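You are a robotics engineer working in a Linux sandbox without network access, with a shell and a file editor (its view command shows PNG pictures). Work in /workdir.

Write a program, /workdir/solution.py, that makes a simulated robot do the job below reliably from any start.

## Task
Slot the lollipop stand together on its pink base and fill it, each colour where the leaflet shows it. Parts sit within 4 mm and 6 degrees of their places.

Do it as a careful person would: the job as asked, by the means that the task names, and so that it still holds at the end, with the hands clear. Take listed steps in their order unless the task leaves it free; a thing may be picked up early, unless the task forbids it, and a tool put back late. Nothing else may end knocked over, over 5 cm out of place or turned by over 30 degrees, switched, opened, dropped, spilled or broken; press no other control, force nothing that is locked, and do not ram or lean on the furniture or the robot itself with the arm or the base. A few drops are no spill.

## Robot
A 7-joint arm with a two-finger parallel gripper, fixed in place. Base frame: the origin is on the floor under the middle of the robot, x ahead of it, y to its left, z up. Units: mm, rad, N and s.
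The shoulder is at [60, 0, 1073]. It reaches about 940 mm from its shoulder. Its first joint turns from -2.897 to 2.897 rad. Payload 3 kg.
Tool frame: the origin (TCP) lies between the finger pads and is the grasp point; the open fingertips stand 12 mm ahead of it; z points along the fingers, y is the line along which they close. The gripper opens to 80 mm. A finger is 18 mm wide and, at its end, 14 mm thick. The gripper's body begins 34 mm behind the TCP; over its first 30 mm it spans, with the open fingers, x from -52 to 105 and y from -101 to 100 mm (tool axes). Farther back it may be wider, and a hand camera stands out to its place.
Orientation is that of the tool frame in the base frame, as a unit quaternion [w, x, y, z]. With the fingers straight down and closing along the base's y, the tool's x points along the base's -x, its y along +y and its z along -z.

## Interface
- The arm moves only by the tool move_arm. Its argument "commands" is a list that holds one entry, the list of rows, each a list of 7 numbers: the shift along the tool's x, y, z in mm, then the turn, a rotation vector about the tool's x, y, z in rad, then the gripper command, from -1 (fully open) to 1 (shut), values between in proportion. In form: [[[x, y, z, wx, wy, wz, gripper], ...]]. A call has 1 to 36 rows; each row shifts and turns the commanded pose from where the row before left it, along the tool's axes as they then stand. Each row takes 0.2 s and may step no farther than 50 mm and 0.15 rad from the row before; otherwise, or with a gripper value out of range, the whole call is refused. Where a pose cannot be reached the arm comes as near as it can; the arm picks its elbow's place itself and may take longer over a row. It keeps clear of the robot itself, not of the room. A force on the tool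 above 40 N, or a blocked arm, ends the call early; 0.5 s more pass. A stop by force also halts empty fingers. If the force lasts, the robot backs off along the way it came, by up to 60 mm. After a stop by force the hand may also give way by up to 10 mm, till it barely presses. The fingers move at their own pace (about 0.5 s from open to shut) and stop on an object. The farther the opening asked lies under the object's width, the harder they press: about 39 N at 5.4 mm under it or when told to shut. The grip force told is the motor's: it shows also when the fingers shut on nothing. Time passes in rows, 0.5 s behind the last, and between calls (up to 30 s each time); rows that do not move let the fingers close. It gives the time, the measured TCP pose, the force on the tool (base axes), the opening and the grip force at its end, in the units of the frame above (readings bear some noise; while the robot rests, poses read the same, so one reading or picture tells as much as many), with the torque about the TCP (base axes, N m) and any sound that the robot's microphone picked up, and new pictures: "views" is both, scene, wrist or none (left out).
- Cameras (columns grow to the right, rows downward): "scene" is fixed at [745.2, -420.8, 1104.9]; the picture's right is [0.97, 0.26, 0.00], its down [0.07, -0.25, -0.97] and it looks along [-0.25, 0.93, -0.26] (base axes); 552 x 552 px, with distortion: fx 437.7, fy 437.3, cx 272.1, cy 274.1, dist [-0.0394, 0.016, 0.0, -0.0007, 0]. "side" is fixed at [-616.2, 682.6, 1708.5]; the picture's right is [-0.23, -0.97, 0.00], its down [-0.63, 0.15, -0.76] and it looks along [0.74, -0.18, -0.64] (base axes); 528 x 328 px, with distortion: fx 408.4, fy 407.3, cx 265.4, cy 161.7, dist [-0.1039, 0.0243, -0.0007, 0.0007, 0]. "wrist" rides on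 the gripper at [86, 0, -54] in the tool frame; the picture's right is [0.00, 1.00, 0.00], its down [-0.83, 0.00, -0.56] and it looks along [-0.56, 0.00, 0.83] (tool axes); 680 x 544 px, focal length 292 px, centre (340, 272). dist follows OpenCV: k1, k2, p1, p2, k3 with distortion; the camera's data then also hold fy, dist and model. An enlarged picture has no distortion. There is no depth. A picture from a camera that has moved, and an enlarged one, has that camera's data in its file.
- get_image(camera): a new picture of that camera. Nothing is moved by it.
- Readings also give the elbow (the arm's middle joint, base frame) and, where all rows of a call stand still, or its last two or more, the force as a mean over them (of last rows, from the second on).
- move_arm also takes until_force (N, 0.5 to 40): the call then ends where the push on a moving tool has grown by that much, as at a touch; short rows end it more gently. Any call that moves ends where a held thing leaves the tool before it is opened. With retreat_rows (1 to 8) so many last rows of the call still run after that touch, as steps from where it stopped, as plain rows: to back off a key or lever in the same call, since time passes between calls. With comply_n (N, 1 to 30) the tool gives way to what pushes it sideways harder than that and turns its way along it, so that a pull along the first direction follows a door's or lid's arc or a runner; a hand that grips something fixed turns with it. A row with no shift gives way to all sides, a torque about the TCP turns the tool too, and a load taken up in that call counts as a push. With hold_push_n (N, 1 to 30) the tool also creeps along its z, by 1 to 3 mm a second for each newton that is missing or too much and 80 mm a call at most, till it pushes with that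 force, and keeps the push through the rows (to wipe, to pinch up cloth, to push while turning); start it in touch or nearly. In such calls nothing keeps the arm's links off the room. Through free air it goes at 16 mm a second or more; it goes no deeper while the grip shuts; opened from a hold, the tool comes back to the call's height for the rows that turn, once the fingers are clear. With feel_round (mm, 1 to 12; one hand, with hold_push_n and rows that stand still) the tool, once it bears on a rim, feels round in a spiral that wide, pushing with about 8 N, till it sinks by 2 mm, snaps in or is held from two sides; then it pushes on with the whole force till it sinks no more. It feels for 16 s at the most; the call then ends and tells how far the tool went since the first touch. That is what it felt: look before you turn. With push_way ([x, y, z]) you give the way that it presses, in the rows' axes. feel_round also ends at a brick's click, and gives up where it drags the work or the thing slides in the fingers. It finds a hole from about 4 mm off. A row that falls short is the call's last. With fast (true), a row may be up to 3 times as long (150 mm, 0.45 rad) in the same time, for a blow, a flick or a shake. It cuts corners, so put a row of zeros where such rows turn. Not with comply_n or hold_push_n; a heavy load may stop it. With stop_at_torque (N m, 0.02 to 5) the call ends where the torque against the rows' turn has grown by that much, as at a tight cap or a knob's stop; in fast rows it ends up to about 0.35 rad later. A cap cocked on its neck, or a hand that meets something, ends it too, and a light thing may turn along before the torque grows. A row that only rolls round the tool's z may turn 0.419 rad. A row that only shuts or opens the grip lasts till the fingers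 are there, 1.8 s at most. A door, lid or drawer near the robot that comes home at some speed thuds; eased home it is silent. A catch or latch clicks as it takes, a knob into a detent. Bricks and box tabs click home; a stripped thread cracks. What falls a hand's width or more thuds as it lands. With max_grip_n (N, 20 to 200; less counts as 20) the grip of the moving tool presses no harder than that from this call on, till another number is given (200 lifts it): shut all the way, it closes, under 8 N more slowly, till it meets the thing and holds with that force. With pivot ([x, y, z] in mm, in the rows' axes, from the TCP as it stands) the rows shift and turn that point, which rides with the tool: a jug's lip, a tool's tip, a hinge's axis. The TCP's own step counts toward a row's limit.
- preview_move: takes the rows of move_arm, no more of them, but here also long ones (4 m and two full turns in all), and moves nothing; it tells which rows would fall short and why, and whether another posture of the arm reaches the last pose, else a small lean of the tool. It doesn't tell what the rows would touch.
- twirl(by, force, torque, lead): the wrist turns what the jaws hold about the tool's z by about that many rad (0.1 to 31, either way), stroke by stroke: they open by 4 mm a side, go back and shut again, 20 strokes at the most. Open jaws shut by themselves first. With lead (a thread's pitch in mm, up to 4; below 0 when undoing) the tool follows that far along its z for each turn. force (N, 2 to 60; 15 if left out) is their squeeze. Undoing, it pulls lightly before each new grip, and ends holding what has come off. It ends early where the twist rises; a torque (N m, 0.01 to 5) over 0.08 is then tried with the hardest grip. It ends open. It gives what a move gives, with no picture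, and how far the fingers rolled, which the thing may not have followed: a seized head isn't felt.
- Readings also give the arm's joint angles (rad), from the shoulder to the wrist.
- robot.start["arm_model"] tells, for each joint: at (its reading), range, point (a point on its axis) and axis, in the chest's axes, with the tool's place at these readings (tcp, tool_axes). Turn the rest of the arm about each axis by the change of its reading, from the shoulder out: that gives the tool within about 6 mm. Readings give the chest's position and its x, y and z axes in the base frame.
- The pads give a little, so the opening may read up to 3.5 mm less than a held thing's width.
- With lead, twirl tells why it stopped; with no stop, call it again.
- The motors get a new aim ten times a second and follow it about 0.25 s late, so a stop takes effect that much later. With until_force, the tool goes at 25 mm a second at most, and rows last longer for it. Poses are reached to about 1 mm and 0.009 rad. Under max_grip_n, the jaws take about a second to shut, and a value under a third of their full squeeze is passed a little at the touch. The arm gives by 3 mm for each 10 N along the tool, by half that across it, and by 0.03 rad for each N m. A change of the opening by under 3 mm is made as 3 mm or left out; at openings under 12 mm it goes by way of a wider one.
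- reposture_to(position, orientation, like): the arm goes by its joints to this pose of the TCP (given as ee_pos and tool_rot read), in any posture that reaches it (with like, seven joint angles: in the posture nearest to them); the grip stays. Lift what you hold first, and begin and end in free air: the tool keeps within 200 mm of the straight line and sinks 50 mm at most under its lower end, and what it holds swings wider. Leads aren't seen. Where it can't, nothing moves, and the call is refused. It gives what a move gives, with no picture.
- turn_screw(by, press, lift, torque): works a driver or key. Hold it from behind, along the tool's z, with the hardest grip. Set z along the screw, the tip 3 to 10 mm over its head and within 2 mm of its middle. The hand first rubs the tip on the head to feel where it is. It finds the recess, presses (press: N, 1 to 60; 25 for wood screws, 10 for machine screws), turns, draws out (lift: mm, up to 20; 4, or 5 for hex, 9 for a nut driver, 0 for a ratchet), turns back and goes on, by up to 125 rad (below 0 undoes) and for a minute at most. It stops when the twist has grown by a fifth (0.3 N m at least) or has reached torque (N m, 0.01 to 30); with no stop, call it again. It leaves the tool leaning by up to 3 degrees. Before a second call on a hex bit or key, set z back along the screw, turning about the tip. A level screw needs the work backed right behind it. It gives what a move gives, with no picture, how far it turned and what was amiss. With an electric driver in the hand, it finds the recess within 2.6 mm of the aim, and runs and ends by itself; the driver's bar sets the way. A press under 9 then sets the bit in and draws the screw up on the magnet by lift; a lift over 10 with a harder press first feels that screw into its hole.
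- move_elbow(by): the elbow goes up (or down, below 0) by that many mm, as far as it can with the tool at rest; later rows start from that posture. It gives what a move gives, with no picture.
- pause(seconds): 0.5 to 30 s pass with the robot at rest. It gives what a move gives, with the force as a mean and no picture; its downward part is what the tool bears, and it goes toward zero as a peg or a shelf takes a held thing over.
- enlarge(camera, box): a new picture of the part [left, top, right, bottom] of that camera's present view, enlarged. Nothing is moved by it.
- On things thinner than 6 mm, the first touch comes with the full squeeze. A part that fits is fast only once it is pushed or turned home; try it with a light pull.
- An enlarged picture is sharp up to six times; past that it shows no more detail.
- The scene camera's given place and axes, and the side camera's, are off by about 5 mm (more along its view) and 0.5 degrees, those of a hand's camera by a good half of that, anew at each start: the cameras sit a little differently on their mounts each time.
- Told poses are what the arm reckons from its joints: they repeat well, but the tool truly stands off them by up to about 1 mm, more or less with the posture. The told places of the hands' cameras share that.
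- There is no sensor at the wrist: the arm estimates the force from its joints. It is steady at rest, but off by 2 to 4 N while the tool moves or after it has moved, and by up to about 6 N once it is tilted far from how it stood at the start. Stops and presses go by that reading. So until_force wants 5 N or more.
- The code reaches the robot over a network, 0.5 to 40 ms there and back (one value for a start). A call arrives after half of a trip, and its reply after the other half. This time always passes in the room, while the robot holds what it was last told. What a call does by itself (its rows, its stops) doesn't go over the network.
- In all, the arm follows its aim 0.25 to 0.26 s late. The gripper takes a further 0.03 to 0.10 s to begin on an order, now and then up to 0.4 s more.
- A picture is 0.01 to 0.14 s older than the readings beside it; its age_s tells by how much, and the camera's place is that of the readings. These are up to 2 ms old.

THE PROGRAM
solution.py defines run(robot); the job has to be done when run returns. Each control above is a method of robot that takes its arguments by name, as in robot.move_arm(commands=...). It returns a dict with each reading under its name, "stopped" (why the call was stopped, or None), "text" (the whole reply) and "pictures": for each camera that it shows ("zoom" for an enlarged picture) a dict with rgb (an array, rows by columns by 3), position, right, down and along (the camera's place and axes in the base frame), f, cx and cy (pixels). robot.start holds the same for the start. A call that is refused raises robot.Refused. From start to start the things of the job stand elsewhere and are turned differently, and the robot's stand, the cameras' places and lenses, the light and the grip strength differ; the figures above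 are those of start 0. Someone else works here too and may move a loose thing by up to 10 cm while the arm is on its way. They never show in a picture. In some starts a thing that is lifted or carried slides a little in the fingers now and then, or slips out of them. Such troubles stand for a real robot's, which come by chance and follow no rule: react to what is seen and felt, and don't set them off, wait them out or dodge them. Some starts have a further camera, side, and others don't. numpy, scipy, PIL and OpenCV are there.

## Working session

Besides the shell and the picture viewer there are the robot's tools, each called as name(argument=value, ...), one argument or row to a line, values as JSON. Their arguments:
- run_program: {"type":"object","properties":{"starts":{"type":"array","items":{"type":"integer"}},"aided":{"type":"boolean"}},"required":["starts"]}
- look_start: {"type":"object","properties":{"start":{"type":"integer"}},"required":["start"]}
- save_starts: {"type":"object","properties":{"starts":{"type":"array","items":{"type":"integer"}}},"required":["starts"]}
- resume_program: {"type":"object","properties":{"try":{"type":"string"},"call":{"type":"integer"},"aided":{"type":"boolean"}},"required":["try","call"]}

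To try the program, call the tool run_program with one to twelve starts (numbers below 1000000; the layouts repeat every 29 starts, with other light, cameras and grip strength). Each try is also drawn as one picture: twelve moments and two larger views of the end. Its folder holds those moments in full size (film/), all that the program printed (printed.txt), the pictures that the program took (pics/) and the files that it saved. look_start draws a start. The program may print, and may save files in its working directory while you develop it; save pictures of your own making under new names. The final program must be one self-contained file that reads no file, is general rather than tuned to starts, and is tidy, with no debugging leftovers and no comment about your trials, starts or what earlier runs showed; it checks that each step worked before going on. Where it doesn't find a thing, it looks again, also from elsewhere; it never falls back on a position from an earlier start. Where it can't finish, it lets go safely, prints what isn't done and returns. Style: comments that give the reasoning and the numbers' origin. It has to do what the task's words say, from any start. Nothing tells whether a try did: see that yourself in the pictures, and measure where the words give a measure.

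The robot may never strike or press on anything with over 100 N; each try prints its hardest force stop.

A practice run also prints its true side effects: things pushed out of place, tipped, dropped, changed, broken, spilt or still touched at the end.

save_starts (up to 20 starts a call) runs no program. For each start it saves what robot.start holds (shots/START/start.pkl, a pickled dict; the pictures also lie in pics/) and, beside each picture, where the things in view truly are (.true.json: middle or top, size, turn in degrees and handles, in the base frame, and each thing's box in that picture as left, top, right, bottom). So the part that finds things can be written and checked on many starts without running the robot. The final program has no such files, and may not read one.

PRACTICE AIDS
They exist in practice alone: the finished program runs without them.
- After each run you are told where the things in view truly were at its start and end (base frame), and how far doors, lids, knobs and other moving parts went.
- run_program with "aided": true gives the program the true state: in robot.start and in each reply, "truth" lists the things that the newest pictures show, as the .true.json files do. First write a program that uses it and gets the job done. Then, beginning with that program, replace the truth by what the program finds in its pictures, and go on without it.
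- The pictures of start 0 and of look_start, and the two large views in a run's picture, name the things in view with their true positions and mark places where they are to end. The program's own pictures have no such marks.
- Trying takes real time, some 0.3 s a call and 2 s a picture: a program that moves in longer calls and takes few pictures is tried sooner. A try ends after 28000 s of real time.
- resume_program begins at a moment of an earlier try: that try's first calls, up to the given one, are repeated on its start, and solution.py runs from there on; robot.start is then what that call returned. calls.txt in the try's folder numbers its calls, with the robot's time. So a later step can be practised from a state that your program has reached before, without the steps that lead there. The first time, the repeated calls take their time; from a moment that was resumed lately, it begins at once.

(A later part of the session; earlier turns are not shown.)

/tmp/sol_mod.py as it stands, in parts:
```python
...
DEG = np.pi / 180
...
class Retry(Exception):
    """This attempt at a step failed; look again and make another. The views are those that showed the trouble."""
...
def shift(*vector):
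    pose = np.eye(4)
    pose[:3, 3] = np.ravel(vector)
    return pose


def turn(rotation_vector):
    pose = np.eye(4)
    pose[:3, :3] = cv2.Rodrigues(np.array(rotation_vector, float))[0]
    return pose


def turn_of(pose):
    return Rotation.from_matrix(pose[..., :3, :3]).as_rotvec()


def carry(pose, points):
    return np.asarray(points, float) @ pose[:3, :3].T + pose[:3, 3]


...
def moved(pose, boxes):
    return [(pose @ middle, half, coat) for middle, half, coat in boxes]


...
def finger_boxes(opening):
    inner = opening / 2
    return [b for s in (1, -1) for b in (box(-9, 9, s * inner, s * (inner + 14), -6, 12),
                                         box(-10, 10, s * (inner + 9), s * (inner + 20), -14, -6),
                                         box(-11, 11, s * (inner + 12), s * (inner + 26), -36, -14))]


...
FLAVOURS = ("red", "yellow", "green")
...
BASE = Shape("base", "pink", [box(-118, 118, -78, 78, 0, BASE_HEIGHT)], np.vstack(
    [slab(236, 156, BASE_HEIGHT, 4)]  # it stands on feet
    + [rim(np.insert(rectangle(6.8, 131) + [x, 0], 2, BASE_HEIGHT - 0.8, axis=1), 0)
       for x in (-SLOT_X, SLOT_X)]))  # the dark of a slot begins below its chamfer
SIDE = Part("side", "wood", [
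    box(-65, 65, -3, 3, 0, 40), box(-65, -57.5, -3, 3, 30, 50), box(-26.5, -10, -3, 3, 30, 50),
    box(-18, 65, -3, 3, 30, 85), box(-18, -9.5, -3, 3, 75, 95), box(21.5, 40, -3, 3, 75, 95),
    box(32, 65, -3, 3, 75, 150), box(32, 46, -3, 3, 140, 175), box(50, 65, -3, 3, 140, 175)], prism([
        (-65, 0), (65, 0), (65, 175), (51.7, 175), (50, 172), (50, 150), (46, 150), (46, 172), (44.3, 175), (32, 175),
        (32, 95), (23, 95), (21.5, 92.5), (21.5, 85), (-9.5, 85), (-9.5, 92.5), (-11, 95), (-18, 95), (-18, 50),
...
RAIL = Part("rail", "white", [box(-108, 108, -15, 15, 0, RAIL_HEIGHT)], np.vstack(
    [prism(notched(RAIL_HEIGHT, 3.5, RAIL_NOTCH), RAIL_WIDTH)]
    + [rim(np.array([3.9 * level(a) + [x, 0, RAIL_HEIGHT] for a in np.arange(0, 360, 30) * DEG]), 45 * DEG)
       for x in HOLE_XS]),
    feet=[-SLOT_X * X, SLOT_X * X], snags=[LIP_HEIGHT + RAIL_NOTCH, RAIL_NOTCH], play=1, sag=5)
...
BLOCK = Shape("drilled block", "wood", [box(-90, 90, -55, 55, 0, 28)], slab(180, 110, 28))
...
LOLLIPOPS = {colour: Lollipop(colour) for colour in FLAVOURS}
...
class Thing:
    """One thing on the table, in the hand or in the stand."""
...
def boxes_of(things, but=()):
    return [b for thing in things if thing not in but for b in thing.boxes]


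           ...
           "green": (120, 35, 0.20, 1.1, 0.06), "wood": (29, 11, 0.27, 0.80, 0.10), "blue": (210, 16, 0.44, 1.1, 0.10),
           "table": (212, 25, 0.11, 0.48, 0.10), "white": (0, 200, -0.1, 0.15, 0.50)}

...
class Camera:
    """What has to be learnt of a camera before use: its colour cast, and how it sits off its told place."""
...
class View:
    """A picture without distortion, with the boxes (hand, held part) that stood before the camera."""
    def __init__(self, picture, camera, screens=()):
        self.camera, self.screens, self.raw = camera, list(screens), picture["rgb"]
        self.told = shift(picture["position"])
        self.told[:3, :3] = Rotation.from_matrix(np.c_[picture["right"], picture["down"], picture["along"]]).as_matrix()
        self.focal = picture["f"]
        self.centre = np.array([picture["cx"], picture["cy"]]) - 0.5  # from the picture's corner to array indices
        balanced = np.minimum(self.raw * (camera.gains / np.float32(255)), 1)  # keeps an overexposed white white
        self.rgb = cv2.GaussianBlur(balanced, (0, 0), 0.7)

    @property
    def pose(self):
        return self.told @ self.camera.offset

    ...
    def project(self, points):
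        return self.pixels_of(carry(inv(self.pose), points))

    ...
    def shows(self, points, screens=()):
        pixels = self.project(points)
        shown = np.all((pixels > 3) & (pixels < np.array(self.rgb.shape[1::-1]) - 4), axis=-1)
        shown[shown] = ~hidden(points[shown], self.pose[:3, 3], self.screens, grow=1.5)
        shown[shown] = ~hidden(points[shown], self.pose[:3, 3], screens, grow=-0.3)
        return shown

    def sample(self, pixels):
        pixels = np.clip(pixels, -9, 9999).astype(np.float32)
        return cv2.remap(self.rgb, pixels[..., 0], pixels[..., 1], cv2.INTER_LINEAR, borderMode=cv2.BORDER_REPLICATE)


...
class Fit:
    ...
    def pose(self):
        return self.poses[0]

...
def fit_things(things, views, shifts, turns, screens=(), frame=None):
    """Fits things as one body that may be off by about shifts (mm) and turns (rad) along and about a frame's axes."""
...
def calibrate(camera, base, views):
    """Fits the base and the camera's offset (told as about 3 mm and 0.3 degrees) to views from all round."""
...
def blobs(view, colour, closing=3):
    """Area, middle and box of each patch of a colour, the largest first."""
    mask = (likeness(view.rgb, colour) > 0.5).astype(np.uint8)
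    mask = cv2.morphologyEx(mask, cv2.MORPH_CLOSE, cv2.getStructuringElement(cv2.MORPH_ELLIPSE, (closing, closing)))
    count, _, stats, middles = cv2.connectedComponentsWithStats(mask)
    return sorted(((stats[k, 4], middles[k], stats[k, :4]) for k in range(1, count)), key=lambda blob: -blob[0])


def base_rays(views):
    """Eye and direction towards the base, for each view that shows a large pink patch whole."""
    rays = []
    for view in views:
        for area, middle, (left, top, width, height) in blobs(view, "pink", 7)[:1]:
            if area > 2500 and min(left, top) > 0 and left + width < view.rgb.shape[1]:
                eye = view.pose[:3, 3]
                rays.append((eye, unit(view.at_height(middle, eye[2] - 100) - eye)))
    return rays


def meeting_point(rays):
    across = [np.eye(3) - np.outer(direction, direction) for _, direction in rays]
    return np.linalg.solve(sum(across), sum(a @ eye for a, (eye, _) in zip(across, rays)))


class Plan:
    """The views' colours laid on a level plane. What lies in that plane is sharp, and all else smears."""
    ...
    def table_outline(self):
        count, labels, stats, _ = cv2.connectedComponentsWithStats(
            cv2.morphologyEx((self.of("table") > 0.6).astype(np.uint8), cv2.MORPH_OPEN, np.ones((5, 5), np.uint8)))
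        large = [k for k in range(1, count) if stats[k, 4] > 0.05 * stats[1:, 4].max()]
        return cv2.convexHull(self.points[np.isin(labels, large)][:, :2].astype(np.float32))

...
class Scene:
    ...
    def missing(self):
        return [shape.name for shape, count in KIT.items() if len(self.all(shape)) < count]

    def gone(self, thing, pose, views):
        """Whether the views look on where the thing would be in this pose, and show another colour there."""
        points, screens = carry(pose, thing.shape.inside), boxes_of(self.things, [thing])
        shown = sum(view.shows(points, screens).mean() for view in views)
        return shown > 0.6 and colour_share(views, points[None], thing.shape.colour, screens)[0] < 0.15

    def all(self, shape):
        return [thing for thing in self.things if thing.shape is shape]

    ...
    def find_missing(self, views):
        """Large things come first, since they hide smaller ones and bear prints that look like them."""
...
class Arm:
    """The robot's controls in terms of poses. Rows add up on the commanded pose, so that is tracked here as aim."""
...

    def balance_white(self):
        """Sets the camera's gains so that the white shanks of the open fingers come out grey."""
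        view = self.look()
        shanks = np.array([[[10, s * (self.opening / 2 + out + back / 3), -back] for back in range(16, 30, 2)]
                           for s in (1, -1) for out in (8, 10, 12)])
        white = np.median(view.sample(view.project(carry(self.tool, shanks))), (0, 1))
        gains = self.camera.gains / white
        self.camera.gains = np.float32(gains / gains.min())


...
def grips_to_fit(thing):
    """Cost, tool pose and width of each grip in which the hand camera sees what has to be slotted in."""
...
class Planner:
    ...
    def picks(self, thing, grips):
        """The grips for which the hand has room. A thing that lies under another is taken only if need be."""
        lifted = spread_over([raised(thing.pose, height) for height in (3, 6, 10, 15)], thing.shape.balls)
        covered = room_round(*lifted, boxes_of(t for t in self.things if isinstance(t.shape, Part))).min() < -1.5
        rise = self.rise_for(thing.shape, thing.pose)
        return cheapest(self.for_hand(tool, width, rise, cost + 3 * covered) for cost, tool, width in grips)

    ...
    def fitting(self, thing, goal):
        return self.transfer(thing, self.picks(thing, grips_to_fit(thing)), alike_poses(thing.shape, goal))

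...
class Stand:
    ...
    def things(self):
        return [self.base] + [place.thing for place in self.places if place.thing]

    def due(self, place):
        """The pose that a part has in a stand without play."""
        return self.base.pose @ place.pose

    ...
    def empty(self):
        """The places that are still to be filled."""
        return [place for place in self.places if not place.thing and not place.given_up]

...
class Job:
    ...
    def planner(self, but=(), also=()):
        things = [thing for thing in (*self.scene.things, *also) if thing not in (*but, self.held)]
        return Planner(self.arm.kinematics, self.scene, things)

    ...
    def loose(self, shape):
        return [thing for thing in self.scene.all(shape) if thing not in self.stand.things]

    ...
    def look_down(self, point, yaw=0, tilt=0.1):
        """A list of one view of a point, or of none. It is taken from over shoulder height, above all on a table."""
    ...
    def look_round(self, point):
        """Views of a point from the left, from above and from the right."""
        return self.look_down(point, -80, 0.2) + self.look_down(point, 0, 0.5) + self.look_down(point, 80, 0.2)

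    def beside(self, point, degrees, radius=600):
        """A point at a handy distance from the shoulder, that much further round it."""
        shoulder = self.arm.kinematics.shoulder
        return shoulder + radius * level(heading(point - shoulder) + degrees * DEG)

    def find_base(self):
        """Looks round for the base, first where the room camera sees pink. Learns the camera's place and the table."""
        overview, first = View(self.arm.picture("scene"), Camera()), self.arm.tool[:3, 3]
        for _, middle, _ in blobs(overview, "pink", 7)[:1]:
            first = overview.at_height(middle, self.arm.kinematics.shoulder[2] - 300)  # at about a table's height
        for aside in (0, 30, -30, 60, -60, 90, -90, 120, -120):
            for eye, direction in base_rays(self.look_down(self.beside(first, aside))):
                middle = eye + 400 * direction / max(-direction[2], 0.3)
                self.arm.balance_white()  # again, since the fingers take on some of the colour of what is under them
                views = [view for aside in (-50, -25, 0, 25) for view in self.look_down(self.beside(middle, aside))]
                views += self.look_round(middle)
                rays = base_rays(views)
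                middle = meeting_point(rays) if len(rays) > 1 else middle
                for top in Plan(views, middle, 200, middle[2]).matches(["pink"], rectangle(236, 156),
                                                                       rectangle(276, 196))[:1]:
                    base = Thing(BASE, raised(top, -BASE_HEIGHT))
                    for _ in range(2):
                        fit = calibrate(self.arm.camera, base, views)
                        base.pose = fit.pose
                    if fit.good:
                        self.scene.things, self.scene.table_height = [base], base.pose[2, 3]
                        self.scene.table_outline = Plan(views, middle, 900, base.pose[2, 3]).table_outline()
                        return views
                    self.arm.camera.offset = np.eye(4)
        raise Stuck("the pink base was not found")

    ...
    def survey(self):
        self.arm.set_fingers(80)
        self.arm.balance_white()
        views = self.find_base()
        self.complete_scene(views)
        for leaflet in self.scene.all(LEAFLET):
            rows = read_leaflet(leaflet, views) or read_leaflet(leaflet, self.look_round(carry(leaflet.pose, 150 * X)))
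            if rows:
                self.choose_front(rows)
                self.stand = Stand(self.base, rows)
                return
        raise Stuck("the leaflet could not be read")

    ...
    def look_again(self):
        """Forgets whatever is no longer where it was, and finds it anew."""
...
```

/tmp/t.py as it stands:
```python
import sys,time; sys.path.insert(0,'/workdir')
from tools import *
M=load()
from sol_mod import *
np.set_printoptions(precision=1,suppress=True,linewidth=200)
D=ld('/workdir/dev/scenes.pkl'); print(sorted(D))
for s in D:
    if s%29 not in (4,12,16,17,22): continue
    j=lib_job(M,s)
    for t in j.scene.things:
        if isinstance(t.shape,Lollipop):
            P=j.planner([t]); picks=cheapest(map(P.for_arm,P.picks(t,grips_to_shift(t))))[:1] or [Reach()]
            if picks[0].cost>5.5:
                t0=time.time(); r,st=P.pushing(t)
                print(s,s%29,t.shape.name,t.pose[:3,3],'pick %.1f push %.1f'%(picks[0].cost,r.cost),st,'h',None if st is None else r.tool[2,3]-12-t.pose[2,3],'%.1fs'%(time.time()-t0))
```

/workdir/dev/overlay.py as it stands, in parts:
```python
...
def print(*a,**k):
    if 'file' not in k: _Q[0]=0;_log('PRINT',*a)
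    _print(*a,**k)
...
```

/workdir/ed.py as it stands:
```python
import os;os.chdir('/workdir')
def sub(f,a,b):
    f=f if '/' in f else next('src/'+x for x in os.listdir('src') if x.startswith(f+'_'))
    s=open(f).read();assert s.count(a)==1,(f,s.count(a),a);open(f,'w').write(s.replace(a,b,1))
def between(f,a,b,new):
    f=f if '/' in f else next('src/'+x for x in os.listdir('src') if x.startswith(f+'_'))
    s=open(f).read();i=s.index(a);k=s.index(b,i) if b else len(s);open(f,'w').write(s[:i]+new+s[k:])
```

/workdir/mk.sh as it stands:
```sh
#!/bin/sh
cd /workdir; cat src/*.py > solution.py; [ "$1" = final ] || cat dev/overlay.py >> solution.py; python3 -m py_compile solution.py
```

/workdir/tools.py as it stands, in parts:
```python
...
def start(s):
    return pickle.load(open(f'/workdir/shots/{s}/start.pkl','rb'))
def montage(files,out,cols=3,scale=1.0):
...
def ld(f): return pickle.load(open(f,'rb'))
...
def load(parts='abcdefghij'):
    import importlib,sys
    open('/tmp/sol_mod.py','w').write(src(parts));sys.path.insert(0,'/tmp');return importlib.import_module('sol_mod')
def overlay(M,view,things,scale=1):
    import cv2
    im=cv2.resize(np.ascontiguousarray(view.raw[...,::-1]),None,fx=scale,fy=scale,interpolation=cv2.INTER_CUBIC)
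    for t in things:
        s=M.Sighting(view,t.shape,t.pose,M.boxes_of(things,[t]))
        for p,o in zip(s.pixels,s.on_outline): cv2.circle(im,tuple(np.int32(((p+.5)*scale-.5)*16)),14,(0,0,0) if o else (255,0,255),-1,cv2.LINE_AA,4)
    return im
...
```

```bash
cd /workdir && cat runs/060_start5020/pics/002_wrist.json | head -c 900; echo; cat dev/t_colour.py; sed -n 1,25p dev/tilts.py; ls shots | wc -l
```

```text
{"position": [317.1, 368.9, 1100.6], "right": [-0.0005, 1.0, -0.001], "down": [0.8262, 0.0011, 0.5635], "along": [0.5635, -0.0006, -0.8262], "f": 291.7, "cx": 340.0, "cy": 272.0, "age_s": 0.105}
import sys;sys.path.insert(0,'/workdir')
from tools import *
import cv2,os
np.set_printoptions(precision=2,suppress=True,linewidth=200)
M=load();from sol_mod import *
def hsv(c): 
    h,s,v=cv2.cvtColor(np.float32([[c]]),cv2.COLOR_RGB2HSV)[0,0];return '%3.0f/%2.0f'%(h,s*100)
R={}
for s in map(int,sys.argv[1:]):
    n0=next(n for n in range(8,30) if len(ld(f'{run_dir(s)}/v{n:03d}.pkl')['things'])>10)
    v,th,D=logged(M,s,n0);g=D['gains'];cam=Camera();cam.offset=D['offset']
    views=[]
    for n in range(3,n0):
        d=ld(f'{run_dir(s)}/v{n:03d}.pkl');views.append(View(dict(d['pic'],rgb=cv2.imdecode(d['png'],1)),cam,moved(d['tool'],[PALM]+finger_boxes(80))))
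    def col(pts,but):
        pts=np.array(pts)[None]
        return np.median(np.vstack([w.sample(w.project(pts))[w.shows(pts,boxes_of(th,but))] for w in views]),0)
    al=lambda sh:[t for t in th if t.shape is sh]
    b=al(BASE)[0];C={}
    C['table']=col([carry(b.pose,[x,y,0]) for x in range(-150,151,30) for y in (-130,-110,110,130)],[])
    C['pink']=col([carry(b.pose,[x,y,24]) for x in range(-70,71,20) for y in (-50,0,50)],[b])
    for f in FLAVOURS: C[f]=col(np.vstack([carry(t.pose,t.shape.inside) for t in al(LOLLIPOPS[f])]),al(LOLLIPOPS[f]))
    for k,sh in (('side',SIDE),('block',BLOCK),('rail',RAIL)): C[k]=col(np.vstack([carry(t.pose,t.shape.inside) for t in al(sh)]),al(sh))
    R[s]=(g,C)
ref=np.mean([C['table']*g/(C['table']*g).max() for g,C in R.values()],0);print(ref,list(C))
for s,(g,C) in R.items():
    g2=ref/C['table'];g2/=g2.min()
    print('%3d'%s,g,*[hsv(c*g) for c in C.values()],' | ',g2,*[hsv(c*g2) for c in list(C.values())[1:]],'V %.2f'%C['table'].max())
import sys; sys.path.insert(0,'/workdir')
from tools import *
M=load()
from sol_mod import *
run=sys.argv[1]
for line in open(f'/workdir/ends/{run}.txt'):
    t=line.split(); d=f'/workdir/runs/{run}_start{t[0]}'
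    it=[(t[i],np.array(t[i+1:i+4],float)) for i in range(1,len(t),4)]
    b=it[0][1]; card=[p for k,p in it if k=='C'][0]
    cam=Camera()
    def view(f):
        P=json.load(open(f)); P['rgb']=cv2.imread(f[:-4]+'png')[...,::-1].copy()
        v=View(P,cam)
        c2t=np.eye(4); c2t[:3,3]=[86,0,-54]; c2t[:3,:3]=Rotation.from_matrix(np.c_[[0,1,0],[-.83,0,-.56],[-.56,0,.83]]).as_matrix()
        v.screens=moved(v.told@inv(c2t),[PALM,*finger_boxes(80)]); return v
    fs=sorted(glob.glob(d+'/pics/*_wrist.json'))
    pose=max(alike_poses(BASE,shift(b[0],b[1],740)@turn(b[2]*DEG*Z)),key=lambda p:p[:2,1]@(card[:2]-b[:2]))
    base=Thing(BASE,pose); vs=[view(f) for f in fs[2:10]]
    for _ in range(2): f=calibrate(cam,base,vs); base.pose=f.pose
    if not f.good: cam.offset=np.eye(4); base.pose=pose
    st=Stand(base,(['green','red','yellow'],['red','yellow','green']))
    sc=Scene(); sc.things=[base]; sc.table_height=740
    for p in st.places: p.thing=Thing(p.shape,st.due(p)); sc.things.append(p.thing)
    vs=[view(f) for f in fs[-3:]]; st.fit(vs,sc); out=[]
    for p in st.places[5:]:
40
```

```bash
cd /workdir && cat >> tools.py <<'E'
def pic_view(M,f,cam,opening=80):
    import cv2
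    from scipy.spatial.transform import Rotation
    P=json.load(open(f)); P['rgb']=cv2.imread(f[:-4]+'png')[...,::-1].copy()
    v=M.View(P,cam)
    c2t=np.eye(4); c2t[:3,3]=[86,0,-54]; c2t[:3,:3]=Rotation.from_matrix(np.c_[[0,1,0],[-.8262,0,-.5635],[-.5635,0,.8262]]).as_matrix()
    v.tool=v.told@M.inv(c2t);v.screens=M.moved(v.tool,[M.PALM,*M.finger_boxes(opening)]); return v
E
cat > dev/t_white.py <<'E'
import sys;sys.path.insert(0,'/workdir')
from tools import *
import cv2,os
np.set_printoptions(precision=2,suppress=True,linewidth=200)
M=load();from sol_mod import *
def white(v):
    sh=np.array([[[10,s*(40+out+back/3),-back] for back in range(16,30,2)] for s in (1,-1) for out in (8,10,12)])
    return np.median(v.sample(v.project(carry(v.tool,sh))),(0,1))
S=ld('dev/scenes.pkl')
R={}
for d in sorted(glob.glob('runs/0[3-9]*_start*')):
    s=int(d.split('start')[1]);fs=sorted(glob.glob(d+'/pics/*_wrist.json'))
    if len(fs)<9 or s%29 not in S or not fs[1].endswith('002_wrist.json'): continue
    vs=[pic_view(M,f,Camera()) for f in fs[1:4]]
    sh={x.name:x for x in [M.BASE,M.SIDE,M.RAIL,M.CARD,M.HOLDER,M.BLOCK,M.LEAFLET,*M.LOLLIPOPS.values()]}
    th=[Thing(sh[a],p) for a,p in S[s%29]['things']];al=lambda x:[t for t in th if t.shape is x]
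    w=vs[1]
    def col(pts,but):
        pts=np.array(pts)[None];return np.median(w.sample(w.project(pts))[w.shows(pts,boxes_of(th,but))],0)
    b=al(BASE)[0];C={}
    C['table']=col([carry(b.pose,[x,y,0]) for x in range(-150,151,30) for y in (-130,-110,110,130)],[])
    C['pink']=col([carry(b.pose,[x,y,24]) for x in range(-70,71,20) for y in (-50,0,50)],[b])
    for f in FLAVOURS: C[f]=col(np.vstack([carry(t.pose,t.shape.inside) for t in al(LOLLIPOPS[f])]),al(LOLLIPOPS[f]))
    for k,x in (('block',BLOCK),('rail',RAIL)): C[k]=col(np.vstack([carry(t.pose,t.shape.inside) for t in al(x)]),al(x))
    R[s]=(white(vs[0]),white(vs[1]),C)
pickle.dump(R,open('dev/white.pkl','wb'))
E
python3 dev/t_white.py 2>/dev/null; python3 - <<'E'
from tools import *
import cv2
np.set_printoptions(precision=2,suppress=True,linewidth=200)
R=ld('dev/white.pkl');print(len(R))
hsv=lambda c:cv2.cvtColor(np.float32([[c]]),cv2.COLOR_RGB2HSV)[0,0]
for k in R[5020][2]:
  for name,i in (('raw',None),('first',0),('second',1)):
    A=np.array([hsv(r[2][k]/(1 if i is None else r[i]/r[i].max())) for r in R.values()]);A=A[~np.isnan(A).any(1)]
    if k in('red','pink'): A[:,0]=(A[:,0]+180)%360+180
    r=R[5020]
    print(k,name,'hue',np.percentile(A[:,0],[0,3,50,97,100]).round(),'sat',np.percentile(A[:,1],[0,3,50,97,100]),'5020',hsv(r[2][k]/(1 if i is None else r[i]/r[i].max())))
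print(R[5020][:2])
E
```

```text
145
table raw hue [ 12. 192. 207. 213. 216.] sat [0.02 0.12 0.24 0.32 0.38] 5020 [183.59   0.08   0.41]
table first hue [210. 211. 214. 218. 225.] sat [0.24 0.25 0.29 0.32 0.53] 5020 [225.14   0.43   0.65]
table second hue [208. 209. 213. 216. 219.] sat [0.21 0.24 0.28 0.31 0.39] 5020 [215.86   0.25   0.5 ]
pink raw hue [335. 338. 344. 349. 353.] sat [0.55 0.56 0.59 0.62 0.67] 5020 [350.44   0.61   0.7 ]
pink first hue [314. 336. 340. 342. 343.] sat [0.5  0.56 0.59 0.61 0.62] 5020 [323.38   0.58   0.7 ]
pink second hue [330. 339. 341. 343. 345.] sat [0.55 0.57 0.59 0.61 0.61] 5020 [340.89   0.6    0.7 ]
red raw hue [349. 353. 359. 365. 366.] sat [0.33 0.4  0.55 0.71 0.76] 5020 [3.43 0.43 0.77]
red first hue [314. 350. 356. 358. 359.] sat [0.35 0.38 0.54 0.7  0.76] 5020 [314.37   0.35   0.77]
red second hue [347. 351. 356. 359. 360.] sat [0.36 0.38 0.54 0.71 0.76] 5020 [347.59   0.37   0.77]
yellow raw hue [38. 42. 48. 57. 60.] sat [0.4  0.47 0.61 0.77 0.81] 5020 [43.9   0.61  0.75]
yellow first hue [40. 41. 47. 60. 68.] sat [0.38 0.4  0.58 0.74 0.79] 5020 [46.37  0.38  0.75]
yellow second hue [40. 42. 47. 58. 64.] sat [0.36 0.43 0.59 0.74 0.8 ] 5020 [45.83  0.53  0.75]
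green raw hue [ 77. 101. 112. 126. 144.] sat [0.31 0.34 0.48 0.6  0.65] 5020 [108.73   0.44   0.44]
green first hue [110. 111. 116. 134. 153.] sat [0.25 0.3  0.44 0.58 0.61] 5020 [153.34   0.42   0.48]
green second hue [104. 110. 115. 128. 145.] sat [0.25 0.3  0.45 0.58 0.62] 5020 [126.47   0.39   0.46]
block raw hue [24. 29. 33. 36. 37.] sat [0.39 0.41 0.47 0.54 0.65] 5020 [32.77  0.57  0.62]
block first hue [23. 28. 31. 32. 52.] sat [0.21 0.39 0.44 0.47 0.47] 5020 [23.29  0.31  0.62]
block second hue [27. 29. 31. 32. 34.] sat [0.36 0.41 0.44 0.48 0.51] 5020 [31.65  0.47  0.62]
rail raw hue [ 28.  30.  48. 115. 299.] sat [0.   0.   0.07 0.16 0.25] 5020 [41.94  0.19  0.87]
rail first hue [  3.   4. 185. 350. 358.] sat [0.   0.01 0.04 0.12 0.3 ] 5020 [233.81   0.23   1.12]
rail second hue [  1.  11.  30. 345. 359.] sat [0.   0.01 0.04 0.1  0.13] 5020 [331.28   0.01   0.87]
(array([0.62, 0.57, 0.39], dtype=float32), array([0.56, 0.54, 0.46], dtype=float32))
```

```bash
cd /workdir && sed -i 's/fs\[1:4\]\]/fs[1:10]]/; s/R\[s\]=(white(vs\[0\]),white(vs\[1\]),C)/R[s]=(white(vs[0]),white(vs[1]),C,[white(v) for v in vs[1:]])/' dev/t_white.py && python3 dev/t_white.py 2>/dev/null; python3 - <<'E'
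from tools import *
import cv2
np.set_printoptions(precision=2,suppress=True,linewidth=200)
R=ld('dev/white.pkl');R.pop(5020);print(len(R))
hsv=lambda c:cv2.cvtColor(np.float32([[c]]),cv2.COLOR_RGB2HSV)[0,0]
n=lambda w:w/w.mean()
ref=np.median([n(r[2]['table']/r[1]) for r in R.values()],0);print(ref,hsv(ref))
W={'second':lambda r:n(r[1]),'median':lambda r:np.median([n(w) for w in r[3]],0),'round':lambda r:np.median([n(w) for w in r[3][-3:]],0),'table':lambda r:n(r[2]['table']/ref)}
for k in R[4024][2]:
  for name,w in W.items():
    A=np.array([hsv(r[2][k]/w(r)) for r in R.values()]);ok=~np.isnan(A).any(1);A=A[ok];ss=np.array(list(R))[ok]
    if k in('red','pink'): A[:,0]=(A[:,0]+180)%360+180
    print(k,name,'hue',np.percentile(A[:,0],[0,3,50,97,100]).round(),'sat',np.percentile(A[:,1],[0,3,50,97,100]),ss[[A[:,0].argmin(),A[:,1].argmax()]])
print(np.median([[n(w/W['table'](r)) for w in r[3]] for r in R.values()],0),np.std([[n(w/W['table'](r)) for w in r[3]] for r in R.values()],0)*100)
E
```

```text
144
[0.84 0.99 1.17] [212.72   0.28   1.17]
table second hue [208. 209. 213. 215. 219.] sat [0.21 0.24 0.28 0.31 0.39] [4011   48]
table median hue [208. 210. 212. 215. 216.] sat [0.22 0.25 0.27 0.3  0.34] [4005 2014]
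table round hue [200. 208. 212. 214. 215.] sat [0.19 0.23 0.27 0.3  0.3 ] [1013 1020]
table table hue [213. 213. 213. 213. 213.] sat [0.28 0.28 0.28 0.28 0.28] [48 41]
pink second hue [330. 339. 341. 343. 345.] sat [0.55 0.57 0.59 0.61 0.61] [48 67]
pink median hue [336. 339. 341. 343. 343.] sat [0.55 0.57 0.59 0.61 0.62] [2014   67]
pink round hue [340. 340. 342. 344. 345.] sat [0.55 0.57 0.59 0.61 0.62] [16 67]
pink table hue [338. 338. 341. 343. 343.] sat [0.54 0.57 0.59 0.61 0.62] [91 67]
red second hue [347. 351. 356. 359. 360.] sat [0.36 0.38 0.54 0.71 0.76] [1007 3005]
red median hue [349. 352. 356. 359. 360.] sat [0.35 0.38 0.54 0.71 0.77] [  30 3005]
red round hue [349. 353. 357. 360. 365.] sat [0.35 0.39 0.54 0.71 0.77] [  30 3005]
red table hue [350. 351. 356. 359. 359.] sat [0.36 0.38 0.54 0.71 0.77] [44 52]
yellow second hue [40. 42. 47. 58. 64.] sat [0.36 0.43 0.59 0.74 0.8 ] [2008   77]
yellow median hue [40. 41. 47. 59. 64.] sat [0.38 0.43 0.59 0.74 0.8 ] [30 77]
yellow round hue [39. 41. 47. 58. 63.] sat [0.39 0.44 0.6  0.75 0.8 ] [30 77]
yellow table hue [39. 42. 47. 60. 66.] sat [0.38 0.42 0.59 0.75 0.8 ] [30 77]
green second hue [104. 110. 115. 128. 145.] sat [0.25 0.3  0.45 0.58 0.62] [  11 2015]
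green median hue [106. 111. 115. 126. 145.] sat [0.25 0.3  0.45 0.58 0.62] [  11 2015]
green round hue [104. 109. 114. 125. 145.] sat [0.26 0.31 0.46 0.59 0.63] [  11 2015]
green table hue [107. 111. 115. 127. 144.] sat [0.25 0.3  0.45 0.58 0.62] [  28 2015]
block second hue [27. 29. 31. 32. 34.] sat [0.36 0.41 0.44 0.48 0.51] [35 11]
block median hue [27. 30. 31. 32. 34.] sat [0.39 0.42 0.45 0.48 0.5 ] [35 11]
block round hue [27. 30. 31. 33. 34.] sat [0.41 0.43 0.45 0.48 0.51] [  35 1013]
block table hue [27. 29. 31. 33. 34.] sat [0.4  0.42 0.45 0.48 0.49] [35 20]
rail second hue [  1.  11.  30. 345. 359.] sat [0.   0.01 0.04 0.1  0.13] [ 7 69]
rail median hue [  5.  11.  28. 337. 354.] sat [0.   0.01 0.05 0.09 0.13] [2011   69]
rail round hue [  2.   9.  32. 293. 358.] sat [0.   0.01 0.05 0.08 0.12] [ 7 69]
rail table hue [  2.   7.  30. 352. 358.] sat [0.   0.01 0.05 0.11 0.15] [4014   69]
[[1.   1.   1.  ]
 [1.   1.   1.  ]
 [1.01 1.   1.  ]
 [1.   1.   1.  ]
 [1.   1.   1.  ]
 [1.   1.   1.  ]
 [1.   1.   1.  ]
 [0.99 0.99 1.01]] [[1.47 0.61 1.68]
 [1.46 0.61 1.68]
 [1.18 0.51 1.22]
 [2.26 0.72 2.73]
 [1.23 0.59 1.38]
 [1.5  0.71 1.82]
 [1.38 0.67 1.56]
 [1.71 0.68 1.78]]
```

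```bash
cd /workdir && python3 - <<'E'
from ed import *
sub('d','''        balanced = np.minimum(self.raw * (camera.gains / np.float32(255)), 1)  # keeps an overexposed white white
        self.rgb = cv2.GaussianBlur(balanced, (0, 0), 0.7)
''','''        self.develop()

    def develop(self):
        balanced = np.minimum(self.raw * (self.camera.gains / np.float32(255)), 1)  # keeps an overexposed white white
        self.rgb = cv2.GaussianBlur(balanced, (0, 0), 0.7)
''')
sub('d','''"white": (0, 200, -0.1, 0.15, 0.50)}''','''"white": (0, 200, -0.1, 0.15, 0.50),
           "pinkish": (330, 24, 0.35, 1.1, 0.10)}  # pink while the white balance is still rough''')
sub('e','''in blobs(view, "pink", 7)[:1]:''','''in blobs(view, "pinkish", 7)[:1]:''')
between('f','    def balance_white(self):',None,'''    def balance_white(self, views):
        """Sets the camera's gains so that the white shanks of the open fingers come out grey, and gives the views so.
        The fingers take on some of the colour of what is under them, so the more places the views are from, the better.
        """
        shanks = np.array([[10, s * (self.opening / 2 + out + back / 3), -back]
                           for back in range(16, 30) for s in (1, -1) for out in range(8, 13)])
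        for latest in views[-1:]:  # taken from where the hand is now; the fingers have the same pixels in the others
            columns, rows = np.rint(latest.project(carry(self.tool, shanks))).astype(int).T
            whites = np.array([np.median(view.raw[rows, columns], 0) for view in views]) + 0.5
            white = np.median(whites / whites.sum(1, keepdims=True), 0)
            self.camera.gains = np.float32(white.max() / white)
        for view in views:
            view.develop()
        return views


''')
sub('i','''base_rays(self.look_down(self.beside(first, aside))):''','''base_rays(self.arm.balance_white(self.look_down(self.beside(first, aside)))):''')
sub('i','''                self.arm.balance_white()  # again, since the fingers take on some of the colour of what is under them
''','')
sub('i','''                views += self.look_round(middle)
''','''                views = self.arm.balance_white(views + self.look_round(middle))
''')
sub('i','''        self.arm.balance_white()
        views = self.find_base()''','''        views = self.find_base()''')
E
cat > dev/t_rays.py <<'E'
import sys;sys.path.insert(0,'/workdir')
from tools import *
np.set_printoptions(precision=2,suppress=True,linewidth=200)
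M=load();from sol_mod import *
S=ld('dev/scenes.pkl');W=ld('dev/white.pkl');out=[]
class R: start=start(0)
arm=Arm(R)
for d in sorted(glob.glob('runs/0[3-9]*_start*')):
    s=int(d.split('start')[1]);fs=sorted(glob.glob(d+'/pics/*_wrist.json'))
    if len(fs)<9 or not fs[1].endswith('002_wrist.json') or s not in W: continue
    w=W.pop(s)
    arm.camera=Camera();v=pic_view(M,fs[2],arm.camera);arm.tool=v.tool
    n1=len(base_rays(arm.balance_white([v])))
    vs=[pic_view(M,f,arm.camera) for f in (fs[4:11] if s!=5020 else fs[2:5])];arm.tool=vs[-1].tool
    rays=base_rays(arm.balance_white(vs));b=[p for a,p in S[s%29]['things'] if a=='base'][0]
    h=cv2.cvtColor(np.float32([[w[2][k]*arm.camera.gains for k in('table','pink')]]),cv2.COLOR_RGB2HSV)[0,:,:2].ravel()
    out.append([s,n1,len(rays),*(meeting_point(rays)-b[:3,3]),*h])
A=np.array(out);print(np.percentile(A,[0,3,50,97,100],axis=0));print(A[A[:,1]==0]);print(A[A[:,0]==5020])
E
python3 dev/t_rays.py; ./mk.sh; python3 dev/lint.py
```

```text
unused {'rim'}
unknown attr set()
long [] lines 2139Traceback (most recent call last):
    m, n = a.shape[-2:]
    ^^^^
ValueError: not enough values to unpack (expected 2, got 0)

During handling of the above exception, another exception occurred:

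Traceback (most recent call last):
  File "/workdir/dev/t_rays.py", line 17, in <module>
    out.append([s,n1,len(rays),*(meeting_point(rays)-b[:3,3]),*h])
                                 ~~~~~~~~~~~~~^^^^^^
  File "/tmp/sol_mod.py", line 728, in meeting_point
    return np.linalg.solve(sum(across), sum(a @ eye for a, (eye, _) in zip(across, rays)))
           ~~~~~~~~~~~~~~~^^^^^^^^^^^^^^^^^^^^^^^^^^^^^^^^^^^^^^^^^^^^^^^^^^^^^^^^^^^^^^^^
numpy.linalg.LinAlgError: 0-dimensional array given. Array must be at least two-dimensional
```

```bash
cd /workdir && python3 - <<'E'
from tools import *
fs=sorted(glob.glob('runs/060_start5018/pics/*wrist.png'));print(len(fs),fs[-6:])
montage(fs[-6:],'v/m.png',3,0.65)
E
```

```text
40 ['runs/060_start5018/pics/154_wrist.png', 'runs/060_start5018/pics/160_wrist.png', 'runs/060_start5018/pics/170_wrist.png', 'runs/060_start5018/pics/178_wrist.png', 'runs/060_start5018/pics/181_wrist.png', 'runs/060_start5018/pics/185_wrist.png']
```

View /workdir/v/m.png

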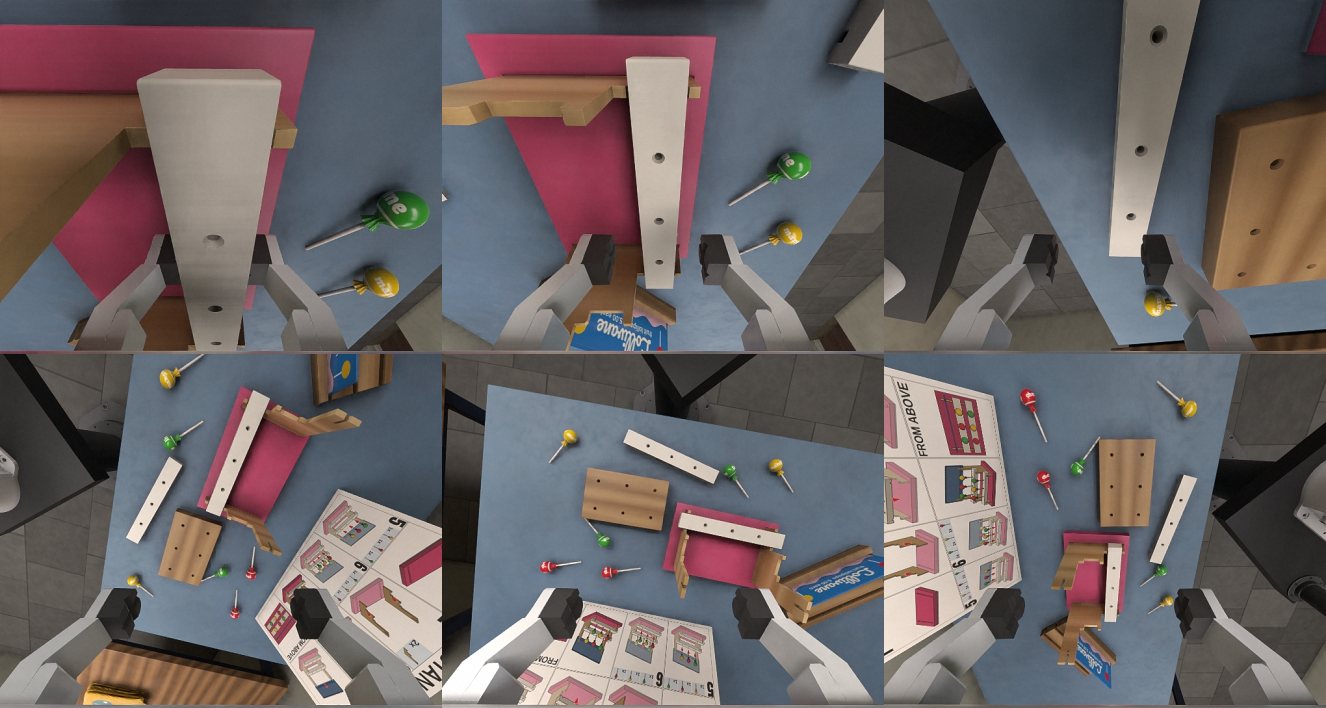

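```bash
cd /workdir && sed -i 's/^    h=cv2.cvtColor/    if len(rays)<2: print(d,len(rays),[f[-14:-11] for f in fs[:12]]);continue\n    h=cv2.cvtColor/' dev/t_rays.py && python3 dev/t_rays.py
```

```text
runs/032_start16 0 ['000', '002', '006', '008', '010', '018', '020', '022', '024', '026', '029', '031']
[[   3.      0.      2.    -19.16   -7.42   -2.84  208.9     0.23  338.      0.55]
 [  15.16    1.      6.     -6.53   -5.12    0.22  209.33    0.24  339.49    0.57]
 [2002.5     1.      6.     -2.02   -1.61    7.57  212.      0.27  341.25    0.59]
 [5021.71    1.      6.      1.01    2.53   15.97  215.13    0.3   342.48    0.61]
 [5026.      1.      6.      3.24    4.81   37.65  216.76    0.31  343.17    0.62]]
[[ 30.     0.     6.    -6.14   0.89   8.52 211.6    0.29 340.86   0.59]
 [ 43.     0.     6.    -9.99  -3.4   32.08 212.32   0.25 342.04   0.58]
 [ 46.     0.     6.    -4.36  -3.87  18.34 211.8    0.28 340.46   0.59]]
[[5020.      1.      2.    -19.16   -7.42   37.65  215.42    0.26  340.67    0.59]]
```

```bash
cd /workdir && cat > dev/t_5018.py <<'E'
import sys;sys.path.insert(0,'/workdir')
from tools import *
np.set_printoptions(precision=2,suppress=True,linewidth=200)
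import importlib,shutil
if sys.argv[1]=='old':
    shutil.copy('dev/final_v5.py','/tmp/sol_mod.py');sys.path.insert(0,'/tmp');M=importlib.import_module('sol_mod')
else: M=load()
from sol_mod import *
fs=sorted(glob.glob('runs/060_start5018/pics/*_wrist.json'))
class R: start=start(0);Refused=Exception
j=Job(R);cam=j.arm.camera
v=pic_view(M,fs[3],cam);sh=np.array([[[10,s*(40+out+back/3),-back] for back in range(16,30,2)] for s in (1,-1) for out in (8,10,12)])
w=np.median(v.sample(v.project(carry(v.tool,sh))),(0,1));cam.gains=np.float32(w.max()/w)
vs=[pic_view(M,f,cam) for f in fs[4:11]]
base=Thing(BASE,shift(283,536,740)@turn(-48*DEG*Z))
for _ in range(2): base.pose=calibrate(cam,base,vs).pose
sc=j.scene;sc.things=[base];sc.table_height=base.pose[2,3];sc.table_outline=Plan(vs,base.middle,900,sc.table_height).table_outline()
sc.find_missing(vs);print(sc.missing(),sc.table_height)
j.stand=Stand(base,(['green','red','yellow'],['red','yellow','green']))
for p,t in zip(j.stand.places,sc.all(SIDE)+[min(sc.all(RAIL),key=lambda t:t.pose[0,3])]): p.thing=t;t.pose=j.stand.due(p)
last=[pic_view(M,fs[-4],cam,44)]+[pic_view(M,f,cam) for f in fs[-3:]]
j.arm.set_fingers=lambda w:0;j.look_round=lambda p:last[1:];j.trouble=Retry('',last[0])
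_ft=M.fit_things
def ft(things,*a,**k):
    f=_ft(things,*a,**k)
    if things[0].shape is RAIL: print('fit',things[0].middle,a[1:3],'->',Thing(RAIL,f.pose).middle,f.pose[:3,2],'sup %.2f col %.2f n %d'%(f.support,f.colour,f.samples),f.good,sc.gone(things[0],things[0].pose,last))
    return f
M.fit_things=ft
j.look_again()
for t in sc.things: print(t.shape.name,t.middle,t.pose[:3,2])
p=j.stand.empty()[0];t=j.loose(RAIL)[0];pl=j.planner([t])
print([round(float(r.cost),1) for r in pl.picks(t,grips_to_fit(t))][:10],pl.fitting(t,j.stand.due(p)).cost)
E
python3 dev/t_5018.py old
```

```text
[] 741.0068082867062
fit [270.52 246.74 751.65] (2, 0.02) -> [273.06 247.29 751.6 ] [0. 0. 1.] sup 0.08 col 0.68 n 1192 False False
fit [285.44 540.49 841.52] (2, 0.04) -> [282.81 541.47 840.94] [-0.01 -0.    1.  ] sup 0.26 col 0.00 n 873 False True
fit [257.45 312.05 752.01] ((6, 6, 0.5), (0.003, 0.003, 0.05)) -> [256.83 310.   751.72] [ 0. -0.  1.] sup 0.34 col 0.79 n 1215 False False
fit [921.45 428.05 752.01] ((6, 6, 0.5), (0.003, 0.003, 0.05)) -> [920.68 430.18 752.17] [-0. -0.  1.] sup 0.02 col 0.98 n 52 False False
fit [485.45 756.05 752.01] ((6, 6, 0.5), (0.003, 0.003, 0.05)) -> [494.78 764.69 751.85] [-0. -0.  1.] sup 0.87 col 1.00 n 173 True False
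fit [263.06 307.9  769.68] (5, 0.1) -> [255.61 309.28 754.05] [0.19 0.09 0.98] sup 0.25 col 0.96 n 1184 False False
fit [260.71 306.86 766.23] (5, 0.1) -> [255.61 309.22 753.57] [0.2  0.1  0.97] sup 0.24 col 0.96 n 1106 False False
fit [259.3  309.94 769.  ] (5, 0.1) -> [261.32 312.93 764.46] [0.74 0.4  0.54] sup 0.18 col 0.73 n 1187 False False
fit [261.32 312.93 764.46] (4, 0.05) -> [260.93 312.36 764.49] [ 0.48  0.29 -0.83] sup 0.18 col 0.76 n 987 False False
fit [261.32 312.93 764.46] (4, 0.05) -> [255.98 309.14 772.87] [-0.7  -0.42 -0.57] sup 0.12 col 0.92 n 1005 False False
fit [261.32 312.93 764.46] (4, 0.05) -> [263.1  313.49 756.26] [-0.45 -0.28  0.85] sup 0.32 col 0.39 n 1178 False False
fit [259.67 310.21 767.49] (5, 0.1) -> [261.58 309.72 762.36] [ 0.85  0.5  -0.18] sup 0.10 col 0.97 n 1045 False False
fit [258.34 308.61 762.25] (5, 0.1) -> [256.64 310.79 762.9 ] [ 0.73  0.46 -0.51] sup 0.14 col 0.95 n 992 False False
fit [256.82 310.34 765.01] (5, 0.1) -> [255.67 309.01 753.86] [-0.21 -0.1  -0.97] sup 0.12 col 0.96 n 977 False False
fit [256.99 309.39 764.9 ] (5, 0.1) -> [256.04 309.39 752.05] [-0.1  -0.05 -0.99] sup 0.14 col 0.93 n 1057 False False
fit [261.53 307.77 763.68] (5, 0.1) -> [258.05 307.16 758.9 ] [-0.2  -0.12 -0.97] sup 0.24 col 0.97 n 997 False False
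fit [260.67 306.05 763.09] (5, 0.1) -> [254.34 308.01 765.85] [-0.66 -0.39 -0.64] sup 0.09 col 0.96 n 1018 False False
fit [257.76 306.44 765.01] (5, 0.1) -> [260.09 312.26 763.02] [ 0.84  0.5  -0.2 ] sup 0.11 col 0.94 n 1134 False False
fit [262.82 306.55 762.74] (5, 0.1) -> [254.94 306.02 760.68] [-0.82 -0.49  0.28] sup 0.06 col 0.94 n 1148 False False
fit [254.94 306.02 760.68] (4, 0.05) -> [255.28 308.88 752.57] [0.2  0.09 0.98] sup 0.30 col 0.96 n 1191 False False
fit [254.94 306.02 760.68] (4, 0.05) -> [260.24 310.43 761.55] [ 0.83  0.49 -0.28] sup 0.20 col 0.94 n 976 False False
fit [254.94 306.02 760.68] (4, 0.05) -> [255.73 309.   753.86] [-0.2  -0.09 -0.97] sup 0.18 col 0.96 n 977 False False
fit [258.36 307.88 764.57] (5, 0.1) -> [255.52 307.81 766.03] [-0.55 -0.32  0.77] sup 0.14 col 0.93 n 1195 False False
fit [255.52 307.81 766.03] (4, 0.05) -> [259.82 311.75 758.37] [0.68 0.4  0.62] sup 0.17 col 0.81 n 1211 False False
fit [255.52 307.81 766.03] (4, 0.05) -> [261.24 312.5  766.74] [ 0.53  0.31 -0.79] sup 0.16 col 0.74 n 987 False False
fit [255.52 307.81 766.03] (4, 0.05) -> [254.35 308.16 765.97] [-0.66 -0.39 -0.64] sup 0.10 col 0.97 n 1018 False False
fit [254.57 313.05 762.25] (5, 0.1) -> [255.16 308.95 752.33] [0.17 0.1  0.98] sup 0.22 col 0.96 n 1137 False False
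fit [261.49 305.3  770.58] (5, 0.1) -> [257.32 310.23 763.5 ] [0.27 0.01 0.96] sup 0.17 col 0.94 n 1095 False False
fit [257.72 314.42 761.03] (5, 0.1) -> [260.56 312.57 762.05] [0.76 0.45 0.46] sup 0.21 col 0.78 n 1205 False False
fit [260.56 312.57 762.05] (4, 0.05) -> [258.99 311.47 757.04] [ 0.4   0.24 -0.88] sup 0.28 col 0.82 n 993 False False
fit [260.56 312.57 762.05] (4, 0.05) -> [256.17 309.39 773.95] [-0.73 -0.43 -0.53] sup 0.11 col 0.91 n 1003 False False
fit [260.56 312.57 762.05] (4, 0.05) -> [261.37 312.35 754.35] [-0.3  -0.18  0.94] sup 0.47 col 0.37 n 1178 True False
fit [254.35 309.55 760.38] (5, 0.1) -> [256.9  309.89 757.57] [-0.86 -0.51 -0.08] sup 0.23 col 0.91 n 994 False False
fit [258.67 311.65 759.68] (5, 0.1) -> [257.14 310.77 764.2 ] [ 0.72  0.46 -0.51] sup 0.13 col 0.95 n 992 False False
fit [259.84 305.71 770.76] (5, 0.1) -> [261.41 312.81 763.71] [ 0.24  0.15 -0.96] sup 0.21 col 0.76 n 968 False False
fit [261.37 312.35 754.35] (5, 0.1) -> [256.49 309.72 751.84] [0.04 0.01 1.  ] sup 0.21 col 0.81 n 1215 False False
base [280.86 536.38 752.53] [0. 0. 1.]
leaflet [606.21 593.93 872.11] [0.01 0.01 1.  ]
panel holder [127.87 770.49 754.09] [-0. -0.  1.]
drilled block [394.28 325.4  754.01] [ 0. -0.  1.]
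card [120.2  727.98 793.34] [-0.01 -0.01  1.  ]
side [231.97 616.31 817.3 ] [0. 0. 1.]
side [356.27 480.75 817.16] [0. 0. 1.]
rail [249.63 508.3  796.64] [0. 0. 1.]
red lollipop [492.32 457.71 747.95] [ 0.86 -0.5   0.15]
red lollipop [599.64 363.3  747.89] [ 0.87 -0.48  0.14]
yellow lollipop [ 73.54 500.73 748.45] [ 0.11 -0.98  0.15]
yellow lollipop [454.85 151.1  747.64] [-0.98 -0.13  0.15]
green lollipop [495.55 328.88 747.99] [-0.11  0.98  0.15]
rail [261.37 312.35 754.35] [-0.3  -0.18  0.94]
green lollipop [163.63 451.14 748.47] [ 0.1  -0.98  0.15]
[1000.0, 1000.0, 1000.0, 1000.0, 1000.0, 1000.0, 1000.0, 1000.0, 1000.0, 1000.0] 1000.0
```

```bash
cd /workdir && cp dev/t_5018.py /tmp/t.py && sed -i 's/^M.fit_things=ft//; s/^j.look_again()//; /^for t in sc.things: print/,$d' /tmp/t.py && cat >> /tmp/t.py <<'E'
print(cam.offset[:3,3],turn_of(cam.offset)/DEG)
r=Thing(RAIL,shift(259,310,sc.table_height)@turn(-60*DEG*Z))
for name,w in (('far',last[1:]),('near',last[:1]),('all',last)):
    f=fit_things([r],w,(6,6,.5),(.003,.003,.05));print(name,f.pose[:3,3],turn_of(f.pose)/DEG,f.support,f.share,f.samples)
    f=fit_things([r],w,(6,6,2),(.01,.01,.05));print(name,f.pose[:3,3],turn_of(f.pose)/DEG,f.support,f.share,f.samples)
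f=fit_things([r],last[1:],(6,6,.5),(.003,.003,.05))
montage([overlay(M,last[0],[Thing(RAIL,f.pose)]),overlay(M,last[2],[Thing(RAIL,f.pose)],3)[200:744,700:1380]],'v/m.png',2)
E
python3 /tmp/t.py old; cat runs/060_start5018/pics/170_wrist.json
```

```text
[] 741.0068082867062
[ 3.2  -1.71  3.66] [-0.3   0.12 -0.61]
far [256.94 309.97 740.96] [ -0.     0.05 -59.54] 0.6206851460106174 0.7875920084121977 975
far [256.74 309.87 740.74] [ -0.17   0.43 -59.62] 0.6316272403734029 0.7968586387434555 975
near [259.47 312.28 740.22] [ -0.01   0.04 -59.41] 0.6473511785765825 0.8733624454148472 237
near [259.48 312.24 740.1 ] [ -0.14   0.04 -59.42] 0.6319230572892606 0.8771929824561403 237
all [256.82 310.   740.72] [  0.03   0.11 -59.62] 0.34184475861630625 0.7333333333333333 1215
all [256.63 309.8  740.42] [ -0.08   0.53 -59.67] 0.3735475512428835 0.7527675276752768 1215
{"position": [210.7, 343.2, 870.1], "right": [0.8508, 0.5254, 0.0007], "down": [0.4365, -0.7075, 0.5557], "along": [0.2926, -0.4725, -0.8314], "f": 291.7, "cx": 340.0, "cy": 272.0, "age_s": 0.043}
```

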